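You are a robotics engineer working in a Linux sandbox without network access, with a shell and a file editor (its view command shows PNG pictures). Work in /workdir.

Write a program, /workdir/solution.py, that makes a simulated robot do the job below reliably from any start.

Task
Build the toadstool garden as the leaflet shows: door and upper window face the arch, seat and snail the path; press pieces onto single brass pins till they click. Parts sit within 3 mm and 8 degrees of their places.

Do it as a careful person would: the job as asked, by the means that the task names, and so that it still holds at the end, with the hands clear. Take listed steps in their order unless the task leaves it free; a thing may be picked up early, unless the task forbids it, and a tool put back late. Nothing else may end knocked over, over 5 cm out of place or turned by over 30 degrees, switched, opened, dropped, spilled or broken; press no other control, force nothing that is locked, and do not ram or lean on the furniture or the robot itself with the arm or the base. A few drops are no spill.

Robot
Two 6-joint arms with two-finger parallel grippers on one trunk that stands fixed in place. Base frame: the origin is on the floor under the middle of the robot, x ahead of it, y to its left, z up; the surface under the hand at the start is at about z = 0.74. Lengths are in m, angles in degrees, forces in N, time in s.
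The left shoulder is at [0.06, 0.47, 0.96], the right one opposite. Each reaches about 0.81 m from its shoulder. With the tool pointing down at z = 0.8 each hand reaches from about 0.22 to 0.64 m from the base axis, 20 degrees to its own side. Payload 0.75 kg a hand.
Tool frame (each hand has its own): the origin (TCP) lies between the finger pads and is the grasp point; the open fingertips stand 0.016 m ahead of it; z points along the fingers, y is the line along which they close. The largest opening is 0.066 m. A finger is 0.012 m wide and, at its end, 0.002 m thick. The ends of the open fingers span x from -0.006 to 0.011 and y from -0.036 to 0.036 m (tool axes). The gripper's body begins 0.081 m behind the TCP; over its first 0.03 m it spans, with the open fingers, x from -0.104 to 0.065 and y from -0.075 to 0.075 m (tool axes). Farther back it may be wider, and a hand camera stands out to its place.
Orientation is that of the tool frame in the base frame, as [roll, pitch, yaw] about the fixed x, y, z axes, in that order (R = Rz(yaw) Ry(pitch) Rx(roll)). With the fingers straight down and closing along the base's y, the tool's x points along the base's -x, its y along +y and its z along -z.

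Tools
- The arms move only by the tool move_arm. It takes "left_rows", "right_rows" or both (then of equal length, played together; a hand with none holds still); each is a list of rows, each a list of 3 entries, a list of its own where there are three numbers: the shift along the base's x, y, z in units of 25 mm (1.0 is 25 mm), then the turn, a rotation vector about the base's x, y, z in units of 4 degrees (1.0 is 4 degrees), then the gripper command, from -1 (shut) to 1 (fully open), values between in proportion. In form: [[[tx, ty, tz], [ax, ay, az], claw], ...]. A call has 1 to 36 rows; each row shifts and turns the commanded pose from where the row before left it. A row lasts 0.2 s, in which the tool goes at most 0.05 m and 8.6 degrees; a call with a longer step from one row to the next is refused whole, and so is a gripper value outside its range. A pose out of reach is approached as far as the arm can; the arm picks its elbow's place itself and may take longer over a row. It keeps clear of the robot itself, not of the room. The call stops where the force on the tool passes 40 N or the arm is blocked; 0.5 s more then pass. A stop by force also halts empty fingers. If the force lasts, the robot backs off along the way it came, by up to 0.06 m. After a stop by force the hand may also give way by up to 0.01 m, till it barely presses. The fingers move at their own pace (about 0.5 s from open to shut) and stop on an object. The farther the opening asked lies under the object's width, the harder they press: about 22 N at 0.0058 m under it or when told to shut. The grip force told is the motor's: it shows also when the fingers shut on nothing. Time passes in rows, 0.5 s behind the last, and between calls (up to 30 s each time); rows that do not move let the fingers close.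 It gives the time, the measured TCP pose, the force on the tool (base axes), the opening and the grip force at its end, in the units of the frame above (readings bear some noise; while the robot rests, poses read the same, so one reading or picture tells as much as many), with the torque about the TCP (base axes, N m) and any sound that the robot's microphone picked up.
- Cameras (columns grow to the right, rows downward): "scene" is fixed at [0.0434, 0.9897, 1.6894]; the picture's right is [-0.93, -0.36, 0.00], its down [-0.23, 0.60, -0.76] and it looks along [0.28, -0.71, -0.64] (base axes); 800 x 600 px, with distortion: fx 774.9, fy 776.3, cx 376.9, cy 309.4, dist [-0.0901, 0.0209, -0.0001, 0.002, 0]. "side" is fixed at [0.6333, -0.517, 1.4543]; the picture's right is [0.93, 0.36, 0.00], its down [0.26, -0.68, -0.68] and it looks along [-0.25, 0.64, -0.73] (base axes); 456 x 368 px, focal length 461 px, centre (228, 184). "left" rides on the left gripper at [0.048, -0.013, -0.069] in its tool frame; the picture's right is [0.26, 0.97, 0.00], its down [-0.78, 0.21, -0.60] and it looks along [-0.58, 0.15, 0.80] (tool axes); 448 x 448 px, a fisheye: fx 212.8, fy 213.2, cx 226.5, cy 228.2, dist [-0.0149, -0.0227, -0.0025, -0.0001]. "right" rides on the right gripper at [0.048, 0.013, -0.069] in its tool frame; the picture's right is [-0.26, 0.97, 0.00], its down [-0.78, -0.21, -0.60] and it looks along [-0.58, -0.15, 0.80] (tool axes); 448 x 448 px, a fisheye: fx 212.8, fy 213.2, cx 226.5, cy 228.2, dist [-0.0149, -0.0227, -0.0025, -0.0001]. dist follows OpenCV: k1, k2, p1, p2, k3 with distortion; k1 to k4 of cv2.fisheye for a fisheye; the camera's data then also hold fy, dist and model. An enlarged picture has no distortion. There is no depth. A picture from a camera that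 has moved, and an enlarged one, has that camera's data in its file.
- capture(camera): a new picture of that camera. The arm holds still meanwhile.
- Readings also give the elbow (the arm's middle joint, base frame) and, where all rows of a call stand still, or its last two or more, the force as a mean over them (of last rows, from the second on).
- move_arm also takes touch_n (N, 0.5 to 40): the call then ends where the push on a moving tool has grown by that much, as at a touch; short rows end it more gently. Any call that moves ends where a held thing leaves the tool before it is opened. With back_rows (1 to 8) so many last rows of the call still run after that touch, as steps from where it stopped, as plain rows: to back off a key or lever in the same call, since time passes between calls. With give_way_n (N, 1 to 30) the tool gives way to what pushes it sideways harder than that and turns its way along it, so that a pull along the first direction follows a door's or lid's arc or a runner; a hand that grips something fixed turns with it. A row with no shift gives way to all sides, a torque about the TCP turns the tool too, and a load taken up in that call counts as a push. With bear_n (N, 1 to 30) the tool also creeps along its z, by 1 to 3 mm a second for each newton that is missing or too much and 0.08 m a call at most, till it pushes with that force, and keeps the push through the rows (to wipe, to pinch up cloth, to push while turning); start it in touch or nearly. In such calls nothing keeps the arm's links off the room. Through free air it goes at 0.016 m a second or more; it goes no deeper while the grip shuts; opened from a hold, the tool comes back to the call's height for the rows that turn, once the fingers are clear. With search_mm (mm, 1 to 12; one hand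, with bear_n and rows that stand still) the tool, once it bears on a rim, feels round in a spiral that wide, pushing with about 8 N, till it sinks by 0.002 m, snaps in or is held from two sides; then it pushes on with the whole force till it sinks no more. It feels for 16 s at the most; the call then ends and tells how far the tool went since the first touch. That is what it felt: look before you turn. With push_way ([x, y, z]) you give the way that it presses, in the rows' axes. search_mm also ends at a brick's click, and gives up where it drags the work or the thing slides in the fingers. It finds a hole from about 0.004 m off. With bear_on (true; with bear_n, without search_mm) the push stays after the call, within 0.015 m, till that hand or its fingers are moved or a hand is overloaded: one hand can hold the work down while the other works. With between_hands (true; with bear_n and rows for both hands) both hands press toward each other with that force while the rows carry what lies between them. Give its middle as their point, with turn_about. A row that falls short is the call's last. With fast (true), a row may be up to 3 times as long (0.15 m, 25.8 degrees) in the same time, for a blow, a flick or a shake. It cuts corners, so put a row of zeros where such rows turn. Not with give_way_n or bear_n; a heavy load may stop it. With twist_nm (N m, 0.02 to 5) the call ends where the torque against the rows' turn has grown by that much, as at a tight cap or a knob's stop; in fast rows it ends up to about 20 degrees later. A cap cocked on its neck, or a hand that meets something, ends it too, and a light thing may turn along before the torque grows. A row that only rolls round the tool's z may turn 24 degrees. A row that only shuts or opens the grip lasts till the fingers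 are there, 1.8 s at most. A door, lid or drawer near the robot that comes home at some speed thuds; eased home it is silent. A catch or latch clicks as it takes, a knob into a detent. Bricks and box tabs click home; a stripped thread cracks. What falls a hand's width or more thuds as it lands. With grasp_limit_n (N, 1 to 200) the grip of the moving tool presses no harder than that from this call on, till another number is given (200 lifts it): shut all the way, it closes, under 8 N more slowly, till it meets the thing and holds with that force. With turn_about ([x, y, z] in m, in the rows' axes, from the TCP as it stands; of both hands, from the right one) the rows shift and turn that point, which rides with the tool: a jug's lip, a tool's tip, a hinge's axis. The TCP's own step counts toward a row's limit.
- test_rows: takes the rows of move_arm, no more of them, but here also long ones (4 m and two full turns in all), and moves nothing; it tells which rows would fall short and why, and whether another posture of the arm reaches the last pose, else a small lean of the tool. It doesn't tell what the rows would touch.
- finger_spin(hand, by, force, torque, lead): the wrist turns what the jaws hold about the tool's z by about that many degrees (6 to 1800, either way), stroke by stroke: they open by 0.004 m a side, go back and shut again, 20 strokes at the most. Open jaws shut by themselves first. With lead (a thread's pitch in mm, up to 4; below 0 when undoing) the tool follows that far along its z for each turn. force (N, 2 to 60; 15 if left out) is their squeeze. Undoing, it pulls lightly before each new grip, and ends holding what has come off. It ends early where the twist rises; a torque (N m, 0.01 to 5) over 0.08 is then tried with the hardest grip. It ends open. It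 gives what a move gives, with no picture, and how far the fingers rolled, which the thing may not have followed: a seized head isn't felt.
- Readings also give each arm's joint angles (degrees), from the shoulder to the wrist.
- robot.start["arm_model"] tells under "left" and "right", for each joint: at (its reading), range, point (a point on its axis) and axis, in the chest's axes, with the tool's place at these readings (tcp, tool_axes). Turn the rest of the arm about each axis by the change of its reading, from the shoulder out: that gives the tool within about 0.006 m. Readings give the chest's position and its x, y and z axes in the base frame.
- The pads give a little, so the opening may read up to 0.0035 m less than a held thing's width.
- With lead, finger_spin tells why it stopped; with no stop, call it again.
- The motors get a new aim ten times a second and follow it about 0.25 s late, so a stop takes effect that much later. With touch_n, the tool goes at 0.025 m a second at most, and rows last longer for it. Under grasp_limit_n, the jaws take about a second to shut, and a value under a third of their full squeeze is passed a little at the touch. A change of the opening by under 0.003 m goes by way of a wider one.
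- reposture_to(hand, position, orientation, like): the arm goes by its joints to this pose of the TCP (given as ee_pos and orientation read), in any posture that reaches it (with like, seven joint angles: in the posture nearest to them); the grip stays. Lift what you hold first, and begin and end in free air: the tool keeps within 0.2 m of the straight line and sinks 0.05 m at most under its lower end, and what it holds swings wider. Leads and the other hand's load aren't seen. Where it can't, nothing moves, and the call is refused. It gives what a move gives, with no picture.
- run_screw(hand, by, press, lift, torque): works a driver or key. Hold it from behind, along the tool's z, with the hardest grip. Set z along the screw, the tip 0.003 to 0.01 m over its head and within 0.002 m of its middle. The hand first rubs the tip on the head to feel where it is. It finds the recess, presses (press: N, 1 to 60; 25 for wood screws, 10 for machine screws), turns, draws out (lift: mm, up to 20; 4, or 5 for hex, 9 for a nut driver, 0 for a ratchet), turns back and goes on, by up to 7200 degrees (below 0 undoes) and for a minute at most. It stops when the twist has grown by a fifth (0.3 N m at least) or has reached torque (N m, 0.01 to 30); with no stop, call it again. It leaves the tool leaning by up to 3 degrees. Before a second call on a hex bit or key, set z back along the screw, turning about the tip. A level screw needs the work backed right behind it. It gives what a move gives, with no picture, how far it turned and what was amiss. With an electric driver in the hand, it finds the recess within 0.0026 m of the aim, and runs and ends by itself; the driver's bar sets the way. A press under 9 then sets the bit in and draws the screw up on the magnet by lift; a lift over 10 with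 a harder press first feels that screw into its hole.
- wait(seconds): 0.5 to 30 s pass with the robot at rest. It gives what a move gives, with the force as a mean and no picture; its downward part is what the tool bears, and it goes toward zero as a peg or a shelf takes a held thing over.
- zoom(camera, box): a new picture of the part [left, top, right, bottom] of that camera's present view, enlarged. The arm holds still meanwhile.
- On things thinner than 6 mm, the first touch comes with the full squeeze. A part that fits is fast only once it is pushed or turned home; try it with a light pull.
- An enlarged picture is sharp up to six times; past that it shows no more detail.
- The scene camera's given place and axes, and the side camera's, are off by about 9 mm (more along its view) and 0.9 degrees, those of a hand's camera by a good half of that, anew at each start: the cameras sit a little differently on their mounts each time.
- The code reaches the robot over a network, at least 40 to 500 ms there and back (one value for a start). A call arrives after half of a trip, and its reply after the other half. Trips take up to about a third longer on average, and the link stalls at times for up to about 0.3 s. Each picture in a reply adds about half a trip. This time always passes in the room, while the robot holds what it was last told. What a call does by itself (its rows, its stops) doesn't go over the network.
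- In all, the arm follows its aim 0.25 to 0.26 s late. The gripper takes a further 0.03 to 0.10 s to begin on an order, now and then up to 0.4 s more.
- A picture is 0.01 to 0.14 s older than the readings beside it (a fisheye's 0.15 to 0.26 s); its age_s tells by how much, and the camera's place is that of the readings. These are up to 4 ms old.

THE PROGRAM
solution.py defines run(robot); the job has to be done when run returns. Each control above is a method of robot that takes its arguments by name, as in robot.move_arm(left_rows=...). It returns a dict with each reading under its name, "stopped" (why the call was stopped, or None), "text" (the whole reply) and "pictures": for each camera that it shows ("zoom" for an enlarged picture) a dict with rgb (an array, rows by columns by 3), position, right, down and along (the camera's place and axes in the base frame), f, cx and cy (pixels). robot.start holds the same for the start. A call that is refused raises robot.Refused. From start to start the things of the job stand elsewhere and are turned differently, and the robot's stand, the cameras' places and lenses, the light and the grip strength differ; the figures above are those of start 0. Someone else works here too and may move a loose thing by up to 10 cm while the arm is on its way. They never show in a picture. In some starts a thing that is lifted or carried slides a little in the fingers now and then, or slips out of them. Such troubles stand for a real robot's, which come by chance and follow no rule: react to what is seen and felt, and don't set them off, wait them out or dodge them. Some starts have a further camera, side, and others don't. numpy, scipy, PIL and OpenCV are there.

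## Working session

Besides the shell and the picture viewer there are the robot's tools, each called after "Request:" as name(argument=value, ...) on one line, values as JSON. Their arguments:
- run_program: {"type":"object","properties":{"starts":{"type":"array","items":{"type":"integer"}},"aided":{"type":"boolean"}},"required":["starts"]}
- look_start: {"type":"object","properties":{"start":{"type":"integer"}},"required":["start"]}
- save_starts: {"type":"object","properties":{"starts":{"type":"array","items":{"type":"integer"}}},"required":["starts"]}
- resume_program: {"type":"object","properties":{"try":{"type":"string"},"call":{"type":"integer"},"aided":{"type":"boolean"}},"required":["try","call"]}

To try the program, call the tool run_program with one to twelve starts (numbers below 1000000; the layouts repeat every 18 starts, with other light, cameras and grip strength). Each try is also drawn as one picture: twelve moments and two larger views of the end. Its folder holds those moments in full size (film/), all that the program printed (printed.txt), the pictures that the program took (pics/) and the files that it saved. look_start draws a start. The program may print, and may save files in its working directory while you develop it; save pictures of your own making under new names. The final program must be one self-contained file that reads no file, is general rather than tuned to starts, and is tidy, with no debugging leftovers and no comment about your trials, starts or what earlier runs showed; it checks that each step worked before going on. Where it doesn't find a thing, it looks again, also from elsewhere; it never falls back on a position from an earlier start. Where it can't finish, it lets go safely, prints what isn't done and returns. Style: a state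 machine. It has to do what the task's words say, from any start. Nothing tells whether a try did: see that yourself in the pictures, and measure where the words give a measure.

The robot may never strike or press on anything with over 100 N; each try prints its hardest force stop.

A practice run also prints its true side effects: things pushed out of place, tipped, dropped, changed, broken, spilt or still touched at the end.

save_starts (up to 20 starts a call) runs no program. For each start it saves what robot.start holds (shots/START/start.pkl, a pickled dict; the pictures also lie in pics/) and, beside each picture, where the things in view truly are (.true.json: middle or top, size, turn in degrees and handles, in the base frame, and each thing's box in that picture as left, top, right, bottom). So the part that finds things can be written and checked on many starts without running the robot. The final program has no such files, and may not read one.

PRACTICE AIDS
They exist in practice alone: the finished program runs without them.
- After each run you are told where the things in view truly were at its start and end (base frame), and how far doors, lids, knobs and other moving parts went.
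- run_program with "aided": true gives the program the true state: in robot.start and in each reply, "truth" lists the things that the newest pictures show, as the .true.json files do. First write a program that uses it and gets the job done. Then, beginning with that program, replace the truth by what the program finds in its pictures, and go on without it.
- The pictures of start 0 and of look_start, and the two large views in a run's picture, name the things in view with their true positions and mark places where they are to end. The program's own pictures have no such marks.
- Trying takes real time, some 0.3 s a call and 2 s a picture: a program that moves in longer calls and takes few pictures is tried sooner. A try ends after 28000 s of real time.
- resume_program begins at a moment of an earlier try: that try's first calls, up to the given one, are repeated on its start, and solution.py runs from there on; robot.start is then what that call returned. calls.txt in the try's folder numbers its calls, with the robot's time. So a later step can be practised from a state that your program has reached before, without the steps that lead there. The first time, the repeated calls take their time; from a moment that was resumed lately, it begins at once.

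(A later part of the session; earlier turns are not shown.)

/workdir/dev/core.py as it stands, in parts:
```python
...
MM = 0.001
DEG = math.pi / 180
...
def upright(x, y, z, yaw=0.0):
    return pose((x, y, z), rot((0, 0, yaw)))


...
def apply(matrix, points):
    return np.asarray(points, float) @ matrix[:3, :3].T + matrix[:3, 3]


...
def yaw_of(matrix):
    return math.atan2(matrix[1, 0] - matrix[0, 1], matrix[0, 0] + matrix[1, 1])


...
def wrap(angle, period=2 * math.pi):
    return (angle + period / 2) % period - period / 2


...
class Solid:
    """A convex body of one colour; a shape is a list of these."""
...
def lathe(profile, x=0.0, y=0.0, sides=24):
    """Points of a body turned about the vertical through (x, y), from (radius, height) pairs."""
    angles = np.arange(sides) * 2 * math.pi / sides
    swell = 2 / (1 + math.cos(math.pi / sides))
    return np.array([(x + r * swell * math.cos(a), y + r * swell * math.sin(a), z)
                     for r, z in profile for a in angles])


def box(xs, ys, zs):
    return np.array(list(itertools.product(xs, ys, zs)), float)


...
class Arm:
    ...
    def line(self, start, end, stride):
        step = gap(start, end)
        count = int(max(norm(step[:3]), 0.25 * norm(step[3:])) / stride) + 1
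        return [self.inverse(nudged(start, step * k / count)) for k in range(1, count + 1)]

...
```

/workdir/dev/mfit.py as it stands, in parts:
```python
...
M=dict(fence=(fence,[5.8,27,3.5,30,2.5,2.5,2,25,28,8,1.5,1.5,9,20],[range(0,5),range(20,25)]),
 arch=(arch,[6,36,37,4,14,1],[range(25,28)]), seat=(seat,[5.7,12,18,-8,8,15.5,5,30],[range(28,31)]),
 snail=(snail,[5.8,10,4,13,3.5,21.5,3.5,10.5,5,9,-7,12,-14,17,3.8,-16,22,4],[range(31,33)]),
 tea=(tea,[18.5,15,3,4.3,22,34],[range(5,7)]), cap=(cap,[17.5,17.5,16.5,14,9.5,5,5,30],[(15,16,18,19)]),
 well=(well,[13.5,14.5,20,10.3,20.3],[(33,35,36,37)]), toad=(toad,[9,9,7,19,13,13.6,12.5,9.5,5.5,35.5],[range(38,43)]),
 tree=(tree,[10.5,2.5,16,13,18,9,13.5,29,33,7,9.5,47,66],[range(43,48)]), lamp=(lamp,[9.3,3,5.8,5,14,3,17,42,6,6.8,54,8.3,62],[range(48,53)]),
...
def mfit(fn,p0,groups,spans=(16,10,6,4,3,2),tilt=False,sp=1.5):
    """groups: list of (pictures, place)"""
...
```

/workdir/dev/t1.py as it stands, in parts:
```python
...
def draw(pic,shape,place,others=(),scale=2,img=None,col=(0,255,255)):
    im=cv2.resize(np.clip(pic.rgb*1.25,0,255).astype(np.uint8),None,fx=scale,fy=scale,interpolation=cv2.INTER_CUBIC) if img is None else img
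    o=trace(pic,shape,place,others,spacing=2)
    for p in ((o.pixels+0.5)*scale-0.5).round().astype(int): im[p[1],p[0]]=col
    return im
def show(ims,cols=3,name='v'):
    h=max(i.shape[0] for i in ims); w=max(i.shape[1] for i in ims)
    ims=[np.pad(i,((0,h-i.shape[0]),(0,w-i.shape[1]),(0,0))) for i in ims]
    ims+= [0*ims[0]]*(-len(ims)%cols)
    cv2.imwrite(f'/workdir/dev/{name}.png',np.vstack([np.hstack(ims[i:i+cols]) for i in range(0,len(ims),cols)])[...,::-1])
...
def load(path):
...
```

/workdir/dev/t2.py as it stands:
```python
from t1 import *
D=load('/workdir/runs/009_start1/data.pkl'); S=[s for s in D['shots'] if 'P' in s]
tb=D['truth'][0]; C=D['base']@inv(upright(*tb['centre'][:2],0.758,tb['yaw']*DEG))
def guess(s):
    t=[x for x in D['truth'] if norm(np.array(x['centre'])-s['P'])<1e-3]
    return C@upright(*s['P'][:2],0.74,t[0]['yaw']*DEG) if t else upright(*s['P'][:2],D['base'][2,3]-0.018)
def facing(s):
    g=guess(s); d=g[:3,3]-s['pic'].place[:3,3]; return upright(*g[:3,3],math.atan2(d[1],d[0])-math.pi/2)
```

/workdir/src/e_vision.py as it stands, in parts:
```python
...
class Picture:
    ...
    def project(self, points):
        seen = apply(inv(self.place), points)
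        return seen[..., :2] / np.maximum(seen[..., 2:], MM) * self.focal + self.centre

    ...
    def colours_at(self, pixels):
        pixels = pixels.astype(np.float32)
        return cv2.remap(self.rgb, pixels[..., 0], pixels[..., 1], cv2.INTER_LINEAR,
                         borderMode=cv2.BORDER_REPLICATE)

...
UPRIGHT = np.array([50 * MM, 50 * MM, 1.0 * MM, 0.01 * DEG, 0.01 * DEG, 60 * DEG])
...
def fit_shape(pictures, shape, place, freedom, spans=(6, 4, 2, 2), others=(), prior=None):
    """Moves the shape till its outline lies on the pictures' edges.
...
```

```bash
cd /workdir && cat dev/mfit.py dev/cal2.py && python - <<'E'
import json,glob
t=json.load(open(glob.glob('shots/0/pics/*scene.true.json')[0] if glob.glob('shots/0/pics/*scene.true.json') else glob.glob('shots/0/**/*scene*true.json',recursive=True)[0]))
t=t['things'] if isinstance(t,dict) else t
for x in t: print({k:v for k,v in x.items() if k not in('box',)})
E
```

```text
from t2 import *
def fence(p): return [('white',lathe([(p[0],0),(p[0],p[1]),(p[2],p[3])],x)) for x in(-18,18)]+[('white',np.r_[box((x-p[4],x+p[4]),(-p[5],p[5]),(p[6],p[7])),box((x,),(-p[5],p[5]),(p[8],))]) for x in(-p[9],0,p[9])]+[('white',box((-13,13),(-p[10],p[10]),(z-p[11],z+p[11]))) for z in p[12:14]]
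def arch(p):
    a=np.linspace(0,math.pi,9); P=np.c_[14*np.cos(a),0*a,p[2]+p[4]*np.sin(a)]
    return [('brown',lathe([(p[0],0),(p[0],p[1]),(4.2,p[1]+p[5])],x)) for x in(-14,14)]+[('brown',rod(u,v,p[3])) for u,v in zip(P,P[1:])]
def seat(p): return [('blue',lathe([(p[0],0),(p[0],p[1]+1)],x)) for x in(-10,10)]+[('blue',box((-p[2],p[2]),(p[3],p[4]),(p[1],p[5]))),('blue',box((-p[2],p[2]),(p[6],p[4]),(p[5]-1,p[7])))]
def snail(p): return [('beige',lathe([(p[0],0),(p[0],p[1]),(p[2],p[3])],x)) for x in(-6.5,6.5)]+[('orange',np.r_[rod((p[4],-p[6],p[5]),(p[4],p[6],p[5]),p[7],24),rod((p[4],-p[8],p[5]),(p[4],p[8],p[5]),p[9],24)]),('beige',rod((p[10],0,p[11]),(p[12],0,p[13]),p[14])),('beige',rod((p[12],0,p[13]),(p[15],0,p[16]),p[17]))]
def tea(p): return [('white',lathe([(p[0],0),(p[0],p[1]),(p[0]-0.8,p[1]+0.8)],sides=32)),('amber',lathe([(p[2],p[1]+1),(p[3],p[4]),(0.7,p[5])],sides=12))]
def cap(p): return [('red',lathe([(p[0],0),(p[1],3),(p[2],7),(p[3],12),(p[4],17),(p[5],21)],sides=32)),('red',lathe([(p[6],21),(0.8,p[7])],sides=12))]
def well(p): return [('grey',lathe([(p[0],0),(p[1],3),(p[1],p[2]-1.5),(p[0],p[2])])),('water',lathe([(p[3],p[4]-1),(p[3],p[4])]))]
def toad(p): return [('beige',lathe([(p[0],0),(p[1],4),(p[2],p[3])])),('yellow',lathe([(p[4],p[3]),(p[5],23),(p[6],27),(p[7],31),(p[8],34),(1,p[9])]))]
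def tree(p): return [('brown',lathe([(p[0],0),(p[0],p[1]),(6,6)])),('brown',lathe([(6,6),(6,13)])),('fir',lathe([(p[2],p[3]),(p[2],p[4]),(p[5],32)],sides=20)),('fir',lathe([(p[6],p[7]),(p[6],p[8]),(p[9],48)],sides=20)),('fir',lathe([(p[10],p[11]),(1,p[12])],sides=20))]
def lamp(p): return [('black',lathe([(p[0],0),(p[0],p[1]),(p[2],p[3])])),('black',lathe([(p[2],p[3]),(p[2],p[4]),(p[5],p[6])])),('black',lathe([(p[5],p[6]),(p[5],p[7])])),('amber',lathe([(p[8],p[7]),(p[9],p[10])])),('black',lathe([(p[11],p[10]),(p[11],p[10]+1),(1,p[12])]))]
def lower(p): return [('beige',lathe([(p[0],0),(p[1],10),(p[2],25),(p[3],p[4])],sides=36))]
def upper(p): return [('beige',lathe([(p[0],0),(p[0],p[1])],sides=36)),('brown',lathe([(p[2],p[1]),(p[2],p[3])],sides=36)),('beige',lathe([(p[4],p[3]),(p[5],p[6])],sides=36)),('beige',lathe([(p[7],p[6]),(p[7],p[8]-1.2),(p[7]-1.2,p[8])]))]
def roof(p): return [('red',lathe([(p[0],0),(p[1],3),(p[2],9),(p[3],16),(p[4],23),(p[5],29),(p[6],33),(9,p[7])],sides=40)),('beige',lathe([(p[8],p[7]),(p[9],p[10])])),('brass',lathe([(2.5,p[10]),(2.5,p[11]-1.2),(1.3,p[11])],sides=12))]
M=dict(fence=(fence,[5.8,27,3.5,30,2.5,2.5,2,25,28,8,1.5,1.5,9,20],[range(0,5),range(20,25)]),
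 arch=(arch,[6,36,37,4,14,1],[range(25,28)]), seat=(seat,[5.7,12,18,-8,8,15.5,5,30],[range(28,31)]),
 snail=(snail,[5.8,10,4,13,3.5,21.5,3.5,10.5,5,9,-7,12,-14,17,3.8,-16,22,4],[range(31,33)]),
 tea=(tea,[18.5,15,3,4.3,22,34],[range(5,7)]), cap=(cap,[17.5,17.5,16.5,14,9.5,5,5,30],[(15,16,18,19)]),
 well=(well,[13.5,14.5,20,10.3,20.3],[(33,35,36,37)]), toad=(toad,[9,9,7,19,13,13.6,12.5,9.5,5.5,35.5],[range(38,43)]),
 tree=(tree,[10.5,2.5,16,13,18,9,13.5,29,33,7,9.5,47,66],[range(43,48)]), lamp=(lamp,[9.3,3,5.8,5,14,3,17,42,6,6.8,54,8.3,62],[range(48,53)]),
 lower=(lower,[27.5,28,27,26,46],[range(7,10)]), upper=(upper,[22.5,6,28.5,10,25.5,23.5,44,6,54],[range(10,13)]),
 roof=(roof,[46,46,44,40,33,24,15,35,10,9.5,53,62],[range(13,15)]))
def mfit(fn,p0,groups,spans=(16,10,6,4,3,2),tilt=False,sp=1.5):
    """groups: list of (pictures, place)"""
    p0=np.array(p0,float); n=len(p0); pics=[(g,pic) for g,(ps,_) in enumerate(groups) for pic in ps]
    x=np.zeros(n+6*len(groups)+2*len(pics)); sig=np.r_[[sp]*n,np.tile([5,5,1.5,3 if tilt else .05,3 if tilt else .05,5],len(groups)),[0.3]*(2*len(pics))]
    def places(x):
        G=[nudged(groups[g][1],x[n+6*g:n+6*g+6]*([MM]*3+[DEG]*3)) for g in range(len(groups))]; sh=x[n+6*len(groups):].reshape(-1,2)*MM
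        return [nudged(G[g],np.r_[pic.place[:3,:2]@s,0,0,0]) for (g,pic),s in zip(pics,sh)]
    for it,span in enumerate(spans):
        raw=fn(p0+x[:n]); shape=[Solid(c,P) for c,P in raw]; obs=[]
        for (g,pic),T in zip(pics,places(x)):
            o=trace(pic,shape,T); 
            if not len(o.points): obs.append(None); continue
            d,w=find_edges(pic,o,span)
            sup=np.array([np.abs((pic.project(apply(T,P*MM))@o.normals.T).max(0)-(o.pixels*o.normals).sum(1))+9*(o.colours!=c) for c,P in raw])
            obs.append((sup.argmin(0),o.normals,(o.pixels*o.normals).sum(1)+d,w))
        def res(x):
            raw=fn(p0+x[:n]); out=[]
            for (g,pic),T,ob in zip(pics,places(x),obs):
                if ob is None: continue
                j,nn,t,w=ob; r=np.zeros(len(j))
                for k in np.unique(j): r[j==k]=(pic.project(apply(T,raw[k][1]*MM))@nn[j==k].T).max(0)-t[j==k]
                out.append(r)
            return np.concatenate(out)
        w=np.concatenate([o[3] for o in obs if o is not None]); s=sig.copy()
        if it<1: s[:n]=0.05
        r=res(x); J=np.array([(res(x+e*0.02)-r)/0.02 for e in np.eye(len(x))]).T; dx=0*x
        for width in (span/2,span/3,span/4,span/4):
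            W=w/(width**2+(r+J@dx)**2)/3; H=J.T@(J*W[:,None])+np.diag(s**-2.); dx=-np.linalg.solve(H,J.T@(W*r)+x/s**2)
        x=x+dx
    return p0+x[:n],np.sqrt(np.diag(np.linalg.inv(H)))[:n],places(x),[p for _,p in pics],np.median(np.abs(r))
if __name__=='__main__':
    out={}; ims=[]
    for k in sys.argv[1:] or M:
        fn,p0,gs=M[k]; G=[]
        for g in gs:
            g=list(g); T=guess(S[g[0]])
            if k=='snail': T=T@upright(0.004,0,0)
            if k=='seat': T=T@upright(0,0,0,math.pi)
            f=fit_shape([S[i]['pic'] for i in g],[Solid(c,P) for c,P in fn(np.array(p0,float))],T,UPRIGHT*[1,1,1,1,1,.05],(50,30,20,10))
            G.append(([S[i]['pic'] for i in g],f.place))
        p,sd,Ts,pics,e=mfit(fn,p0,G); print(k,round(e,2),' '.join(f'{a:.1f}'+('?' if b>0.25 else '') for a,b in zip(p,sd)),'z',round((Ts[0][2,3]-D['base'][2,3]+0.018)*1000,1))
        out[k]=(p,Ts,[i for g in gs for i in g]); sh=[Solid(c,P) for c,P in fn(p)]
        ims+=[draw(pic,sh,T,scale=1)[::-1,::-1] for pic,T in list(zip(pics,Ts))[-2:]]
    show([cv2.resize(i,(300,300),interpolation=cv2.INTER_AREA) for i in ims],7); pickle.dump(out,open('/workdir/dev/mfit.pkl','wb'))
from t1 import *
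import glob
def prep(s):
    D=load(glob.glob(f'/workdir/runs/01[1-9]_start{s}/data.pkl')[0]); sh=D['shots']
    p=sh[0]['pic']; lawn=Lawn(p,p.place@inv(sh[0]['cam'])); out=[]
    for x in sh:
        if 'cam' not in x and greenish(x['pic'].rgb).mean()>0.15:
            b=lawn.locate(x['pic'],D['base'])
            if b is not None: x['cam']=inv(b)@x['pic'].place
        if 'cam' in x: out.append((x['side'],x['q'],x['cam'],x['tag'],x['senses']))
    return D['start'],out,D['truth'][0],D['base']
import os
if not os.path.exists('/workdir/dev/cal2.pkl'): pickle.dump({s:prep(s) for s in (2,3,4,6,7)},open('/workdir/dev/cal2.pkl','wb'))
for s,(st,obs,tb,base) in pickle.load(open('/workdir/dev/cal2.pkl','rb')).items():
    A={k:Arm(types.SimpleNamespace(start=st),k) for k in('left','right')}
    F=[]
    for side,q,cam,tag,sen in obs:
        T,ax,pt=A[side].frames(q); c=T[:3,3]-0.115*T[:3,2]-0.012*T[:3,0]; F.append(-np.cross(ax,c-pt)[:,2])
    print('start',s,len(obs))
    for mode in ('plain','flex','lash','sign','geom'):
        per=np.r_[np.array([1.5,.7,.7,3,2,3])*DEG,[4*MM]*3,[.4*DEG]*3]
        ex={'plain':[1e-9]*6,'flex':np.array([1e-9,2,2,8,8,1e-9])*DEG,'lash':[0.3*DEG]*6,'sign':np.array([1e-9,1e-9,1e-9,.5,.5,.5])*DEG,'geom':[3*MM]*3+[.5*DEG]*2+[1e-9]}[mode]
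        sp=np.r_[50*MM,50*MM,1.5*MM,20*DEG,per,ex,per,ex]
        def res(v):
            x=v*sp; B=upright(*(base[:3,3]*(1,1,0)+(0,0,.758)+x[:3]),yaw_of(base)+x[3]); o=[]
            for (side,q,cam,tag,sen),f in zip(obs,F):
                a=A[side]; y=x[4:22] if side=='left' else x[22:]
                g={'plain':0,'flex':f,'lash':sen,'sign':np.tanh(f/0.004),'geom':0}[mode]
                T=a.forward(q+y[:6]+y[12:]*g)@nudged(a.mount,y[6:12])
                if mode=='geom': T=nudged(pose(a.shoulder),y[12:])@pose(-a.shoulder)@T
                o.append(gap(T,B@cam)/([.3*MM]*3+[.08*DEG]*3))
            return np.r_[np.ravel(o),v]
        r=least_squares(res,np.zeros(40),max_nfev=4); x=r.x*sp; e=r.fun[:-40].reshape(-1,6)*([.3]*3+[.08]*3)
        u=DEG if mode!='geom' else np.array([MM]*3+[DEG]*3)
        print(' ',mode,'cost',round(r.cost),'rms',np.sqrt((e**2).mean(0)),'b',(base[:2,3]+x[:2]-tb['centre'][:2])*1000,*((x[4:10]/DEG,x[22:28]/DEG) if mode=='plain' else (x[16:22]/u,x[34:]/u)))
{'name': 'garden base', 'centre': [0.483, 0.11, 0.753], 'size': [0.24, 0.17, 0.027], 'yaw': -89.0, 'tilt': 0, 'foot_top_z': [0.74, 0.767]}
{'name': 'picket fence', 'centre': [0.615, 0.215, 0.755], 'size': [0.048, 0.012, 0.03], 'yaw': -56.0, 'tilt': 0, 'foot_top_z': [0.74, 0.77]}
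{'name': 'picket fence', 'centre': [0.584, -0.132, 0.755], 'size': [0.048, 0.012, 0.03], 'yaw': 158.0, 'tilt': 0, 'foot_top_z': [0.74, 0.77]}
{'name': 'picket fence', 'centre': [0.453, -0.077, 0.755], 'size': [0.048, 0.012, 0.03], 'yaw': 178.0, 'tilt': 0, 'foot_top_z': [0.74, 0.77]}
{'name': 'picket fence', 'centre': [0.448, -0.121, 0.755], 'size': [0.048, 0.012, 0.03], 'yaw': -8.0, 'tilt': 0, 'foot_top_z': [0.74, 0.77]}
{'name': 'rose arch', 'centre': [0.514, -0.063, 0.768], 'size': [0.04, 0.012, 0.056], 'yaw': -60.0, 'tilt': 0, 'foot_top_z': [0.74, 0.796]}
{'name': 'blue garden seat', 'centre': [0.572, -0.052, 0.755], 'size': [0.036, 0.016, 0.03], 'yaw': 84.0, 'tilt': 0, 'foot_top_z': [0.74, 0.77]}
{'name': 'orange snail', 'centre': [0.338, 0.153, 0.756], 'size': [0.034, 0.012, 0.032], 'yaw': 91.0, 'tilt': 0, 'foot_top_z': [0.74, 0.772]}
{'name': 'battery tea light', 'centre': [0.309, 0.095, 0.757], 'size': [0.037, 0.037, 0.034], 'yaw': -41.0, 'tilt': 0, 'foot_top_z': [0.74, 0.774]}
{'name': 'lower cottage storey', 'centre': [0.397, 0.291, 0.763], 'size': [0.058, 0.057, 0.046], 'yaw': 96.0, 'tilt': 0, 'foot_top_z': [0.74, 0.786]}
{'name': 'upper cottage storey', 'centre': [0.486, 0.342, 0.767], 'size': [0.057, 0.057, 0.054], 'yaw': -116.0, 'tilt': 0, 'foot_top_z': [0.74, 0.794]}
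{'name': 'red cottage roof', 'centre': [0.608, 0.333, 0.771], 'size': [0.094, 0.094, 0.062], 'yaw': 93.0, 'tilt': 0, 'foot_top_z': [0.74, 0.802]}
{'name': 'stone well', 'centre': [0.646, -0.138, 0.75], 'size': [0.029, 0.029, 0.02], 'yaw': -21.0, 'tilt': 0, 'foot_top_z': [0.74, 0.76]}
{'name': 'tiny yellow toadstool', 'centre': [0.359, 0.001, 0.758], 'size': [0.028, 0.028, 0.036], 'yaw': -83.0, 'tilt': 0, 'foot_top_z': [0.74, 0.776]}
{'name': 'tiny purple toadstool', 'centre': [0.3, -0.093, 0.758], 'size': [0.028, 0.028, 0.036], 'yaw': -153.0, 'tilt': 0, 'foot_top_z': [0.74, 0.776]}
{'name': 'tiny orange toadstool', 'centre': [0.309, 0.033, 0.758], 'size': [0.028, 0.028, 0.036], 'yaw': 163.0, 'tilt': 0, 'foot_top_z': [0.74, 0.776]}
```

View /workdir/dev/leaf_full.png

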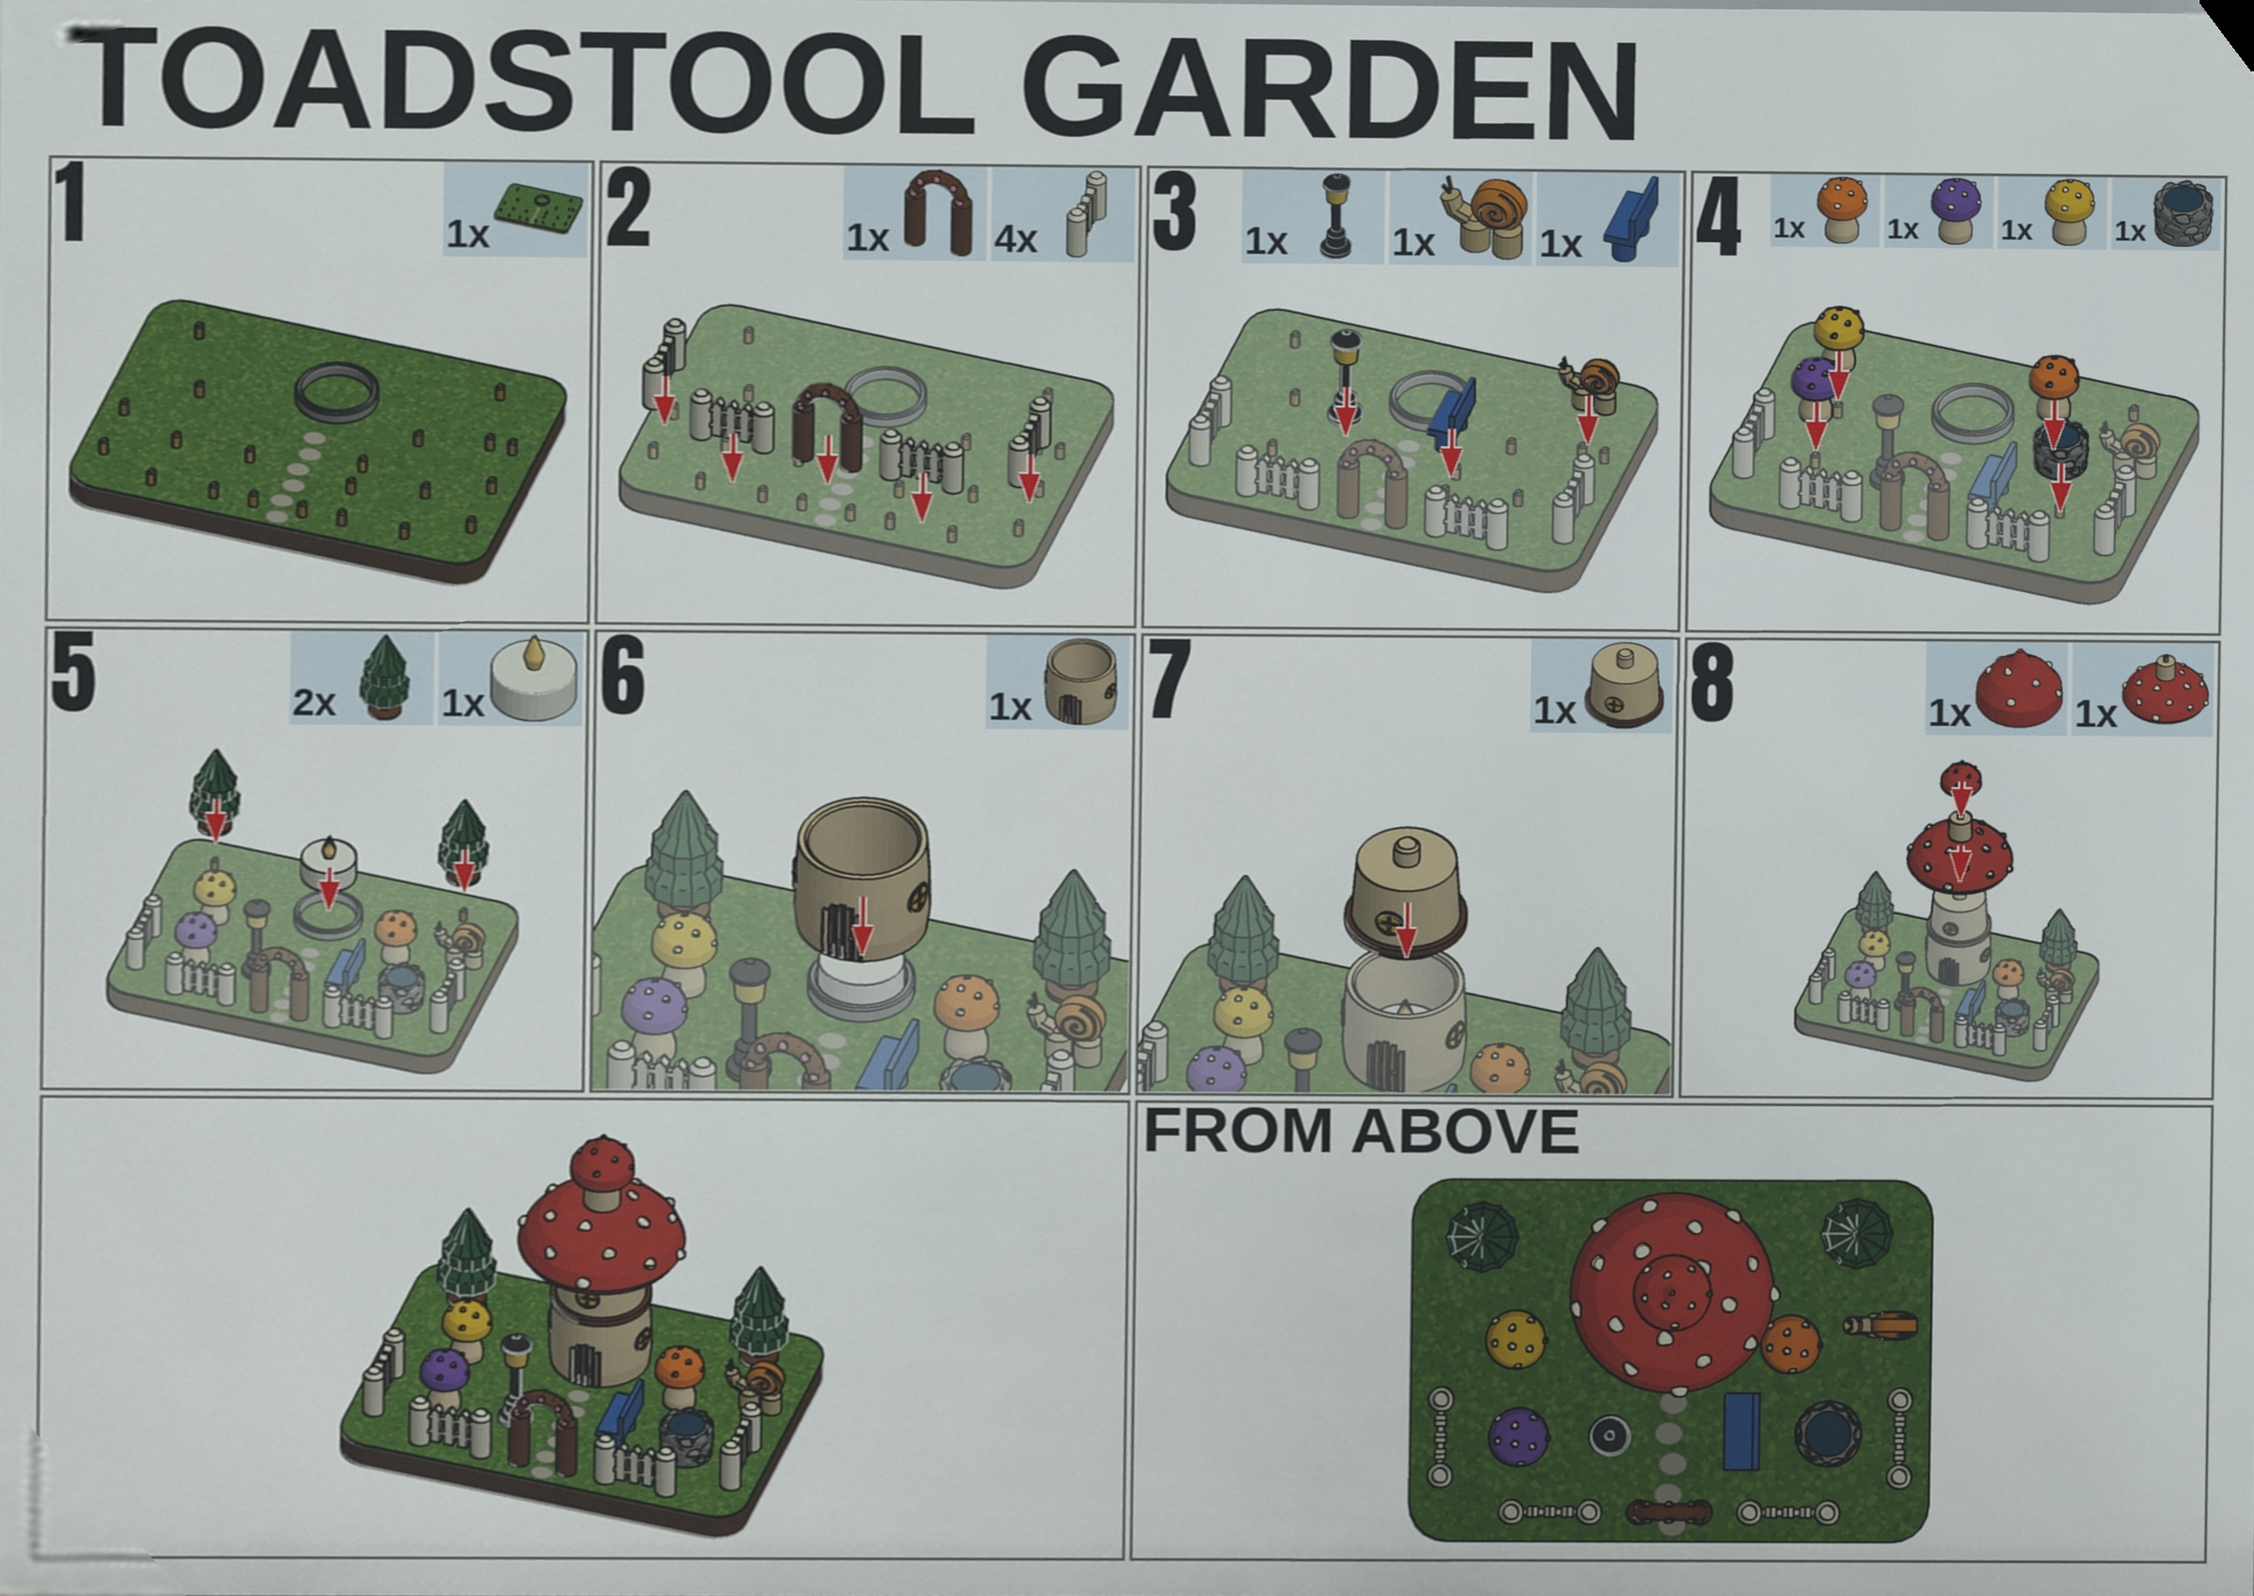

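View /workdir/start0/pics/000_scene.png

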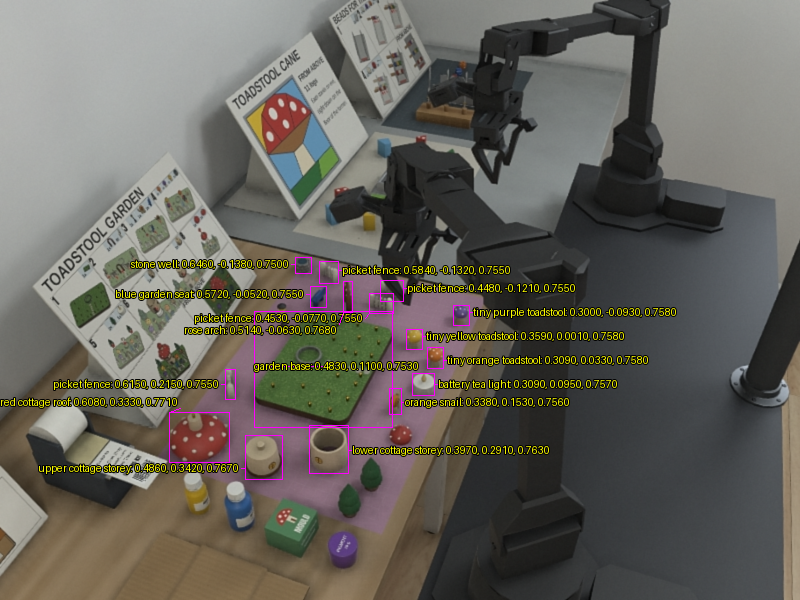

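```bash
cd /workdir/dev && cat t2.py && cat > m2.py <<'E'
from mfit import *
out={}
ims=[]
for k in ('seat','toad','tree','cap','roof','lower','upper'):
    fn,p0,gs=M[k]; g=list(gs[0])
    print(k,[(i,round(math.degrees(math.acos(-(lambda v:v[2]/norm(v))(guess(S[g[0]])[:3,3]-S[i]['pic'].place[:3,3]))))) for i in g])
    for i in g[-2:] if k not in('seat','lower','upper') else g:
        ims.append(cv2.resize((255*np.clip(S[i]['pic'].rgb/255*1.1,0,1)**0.7).astype(np.uint8)[::-1,::-1],(260,260),interpolation=cv2.INTER_AREA))
show(ims,6)
E
python m2.py
```

```text
from t1 import *
D=load('/workdir/runs/009_start1/data.pkl'); S=[s for s in D['shots'] if 'P' in s]
tb=D['truth'][0]; C=D['base']@inv(upright(*tb['centre'][:2],0.758,tb['yaw']*DEG))
def guess(s):
    t=[x for x in D['truth'] if norm(np.array(x['centre'])-s['P'])<1e-3]
    return C@upright(*s['P'][:2],0.74,t[0]['yaw']*DEG) if t else upright(*s['P'][:2],D['base'][2,3]-0.018)
def facing(s):
    g=guess(s); d=g[:3,3]-s['pic'].place[:3,3]; return upright(*g[:3,3],math.atan2(d[1],d[0])-math.pi/2)
seat [(28, 41), (29, 61), (30, 63)]
toad [(38, 16), (39, 50), (40, 49), (41, 37), (42, 39)]
tree [(43, 15), (44, 49), (45, 48), (46, 37), (47, 37)]
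cap [(15, 19), (16, 56), (18, 42), (19, 43)]
roof [(13, 18), (14, 52)]
lower [(7, 19), (8, 54), (9, 41)]
upper [(10, 18), (11, 53), (12, 40)]
```

View /workdir/dev/v.png

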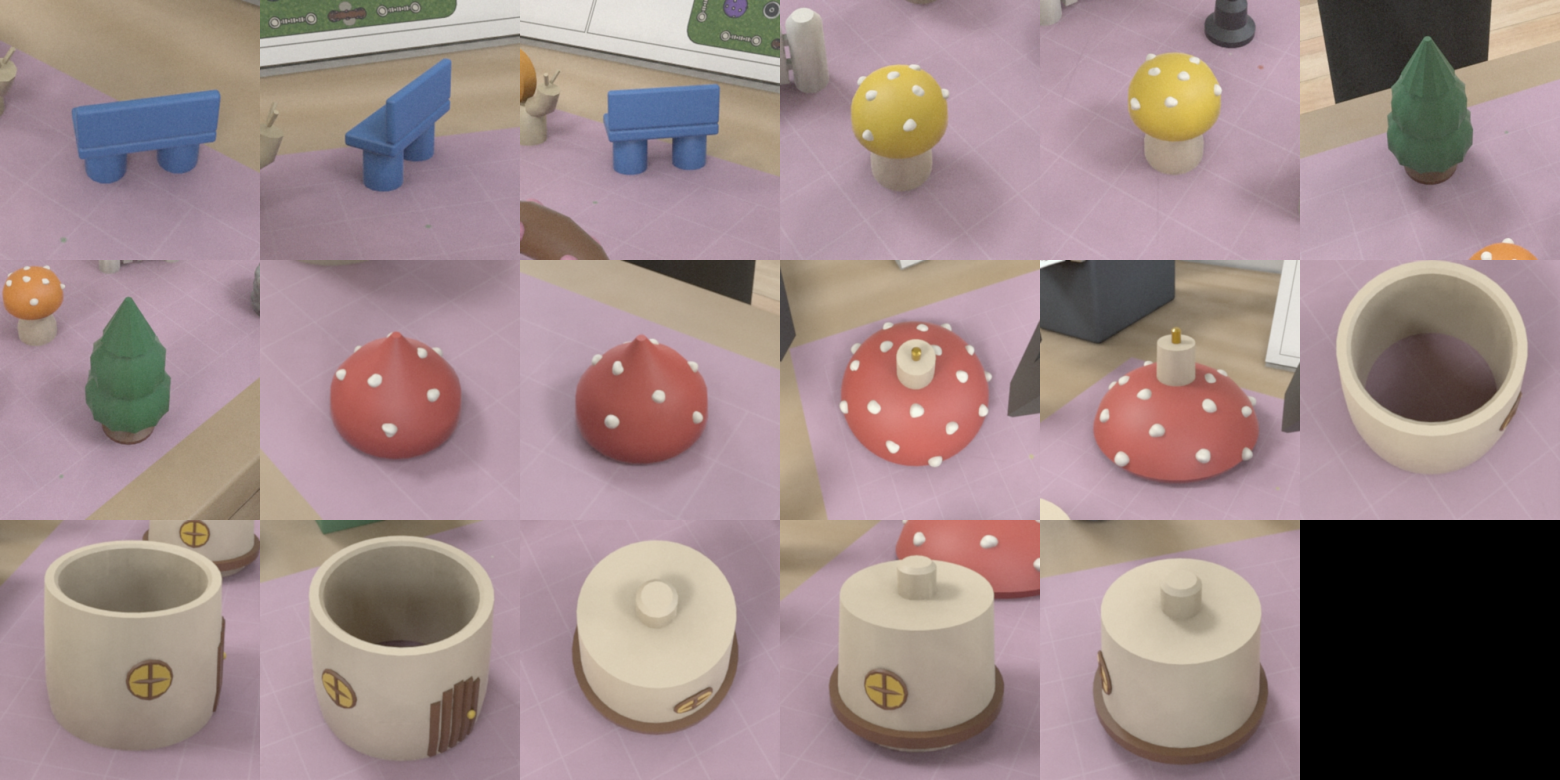

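```bash
cd /workdir/dev && cat > m3.py <<'E'
from mfit import *
def fitk(k,fn,p0,g,yaws=(0,),sp=1.5):
    g=list(g); best=None
    for y in yaws:
        f=fit_shape([S[i]['pic'] for i in g],[Solid(c,P) for c,P in fn(np.array(p0,float))],guess(S[g[0]])@upright(0,0,0,y),UPRIGHT*[1,1,1,1,1,.05],(50,30,20,10))
        print(k,y,round(f.support,2)); best=f if best is None or f.support>best.support else best
    p,sd,Ts,pics,e=mfit(fn,p0,[([S[i]['pic'] for i in g],best.place)],sp=sp); print(k,round(e,2),' '.join(f'{a:.1f}'+('?' if b>0.25 else '') for a,b in zip(p,sd)),'z',round((Ts[0][2,3]-D['base'][2,3]+0.018)*1000,1))
    return p,Ts,pics
def unwrap(pic,T,r,zr,sc=3):
    a=np.arange(-180,180,0.7)*DEG; z=np.arange(zr[1],zr[0],-1/sc); A,Z=np.meshgrid(a,z); R=r(Z)
    P=apply(T,np.stack([R*np.sin(A),-R*np.cos(A),Z],-1)*MM); N=apply(T,np.stack([np.sin(A),-np.cos(A),0*Z],-1))-T[:3,3]
    im=np.clip(pic.colours_at(pic.project(P))*1.2,0,255)*(((pic.place[:3,3]-P)*N).sum(-1)>0)[...,None]
    im=im.astype(np.uint8).copy()
    for d in range(-180,180,30): x=int((d+180)/0.7); cv2.line(im,(x,0),(x,999),(0,0,255),1); cv2.putText(im,str(d),(x,10),0,0.35,(255,0,0),1)
    for h in range(0,50,10): y=int((zr[1]-h)*sc); cv2.line(im,(0,y),(999,y),(0,0,255),1)
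    return im
ims=[]
for k,r in (('lower',lambda z:0*z+28.2),('upper',lambda z:26.2-(z-10)*.056)):
    fn,p0,gs=M[k]; p,Ts,pics=fitk(k,fn,p0,gs[0])
    for pic,T in list(zip(pics,Ts))[1:]: ims.append(unwrap(pic,upright(*T[:3,3],yaw_of(guess(S[list(gs[0])[0]]))),r,(0,46)))
def seat(p): return [('blue',lathe([(p[0],0),(p[0],p[1]+1)],x)) for x in(-10,10)]+[('blue',box((-p[2],p[2]),(p[3],p[4]),(p[1],p[5]))),('blue',box((-p[2],p[2]),(p[6],p[4]),(p[5]-1,p[7])))]
p,Ts,pics=fitk('seat',seat,M['seat'][1],range(28,31),(0,math.pi))
sh=[Solid(c,P) for c,P in seat(p)]; im2=[draw(pic,sh,T,scale=1)[::-1,::-1] for pic,T in list(zip(pics,Ts))[1:]]
print('seat yaw vs truth',wrap(yaw_of(Ts[0])-yaw_of(guess(S[28])))/DEG)
show([np.vstack(ims)]+[cv2.resize(np.vstack(im2),(276,552),interpolation=cv2.INTER_AREA)],2)
E
python m3.py
```

```text
lower 0 0.17
lower 0.44 27.9 29.0 27.0? 27.5 45.4 z 2.0
upper 0 0.3
upper 0.31 22.4? 6.0? 28.3 10.1? 25.4 23.5 42.9? 5.7 52.8? z 2.7
seat 0 0.08
seat 3.141592653589793 0.01
seat 0.38 5.7 13.0? 17.9 -7.8? 7.5? 15.4? 5.4? 29.7? z 0.8
seat yaw vs truth -0.37373905396152296
```

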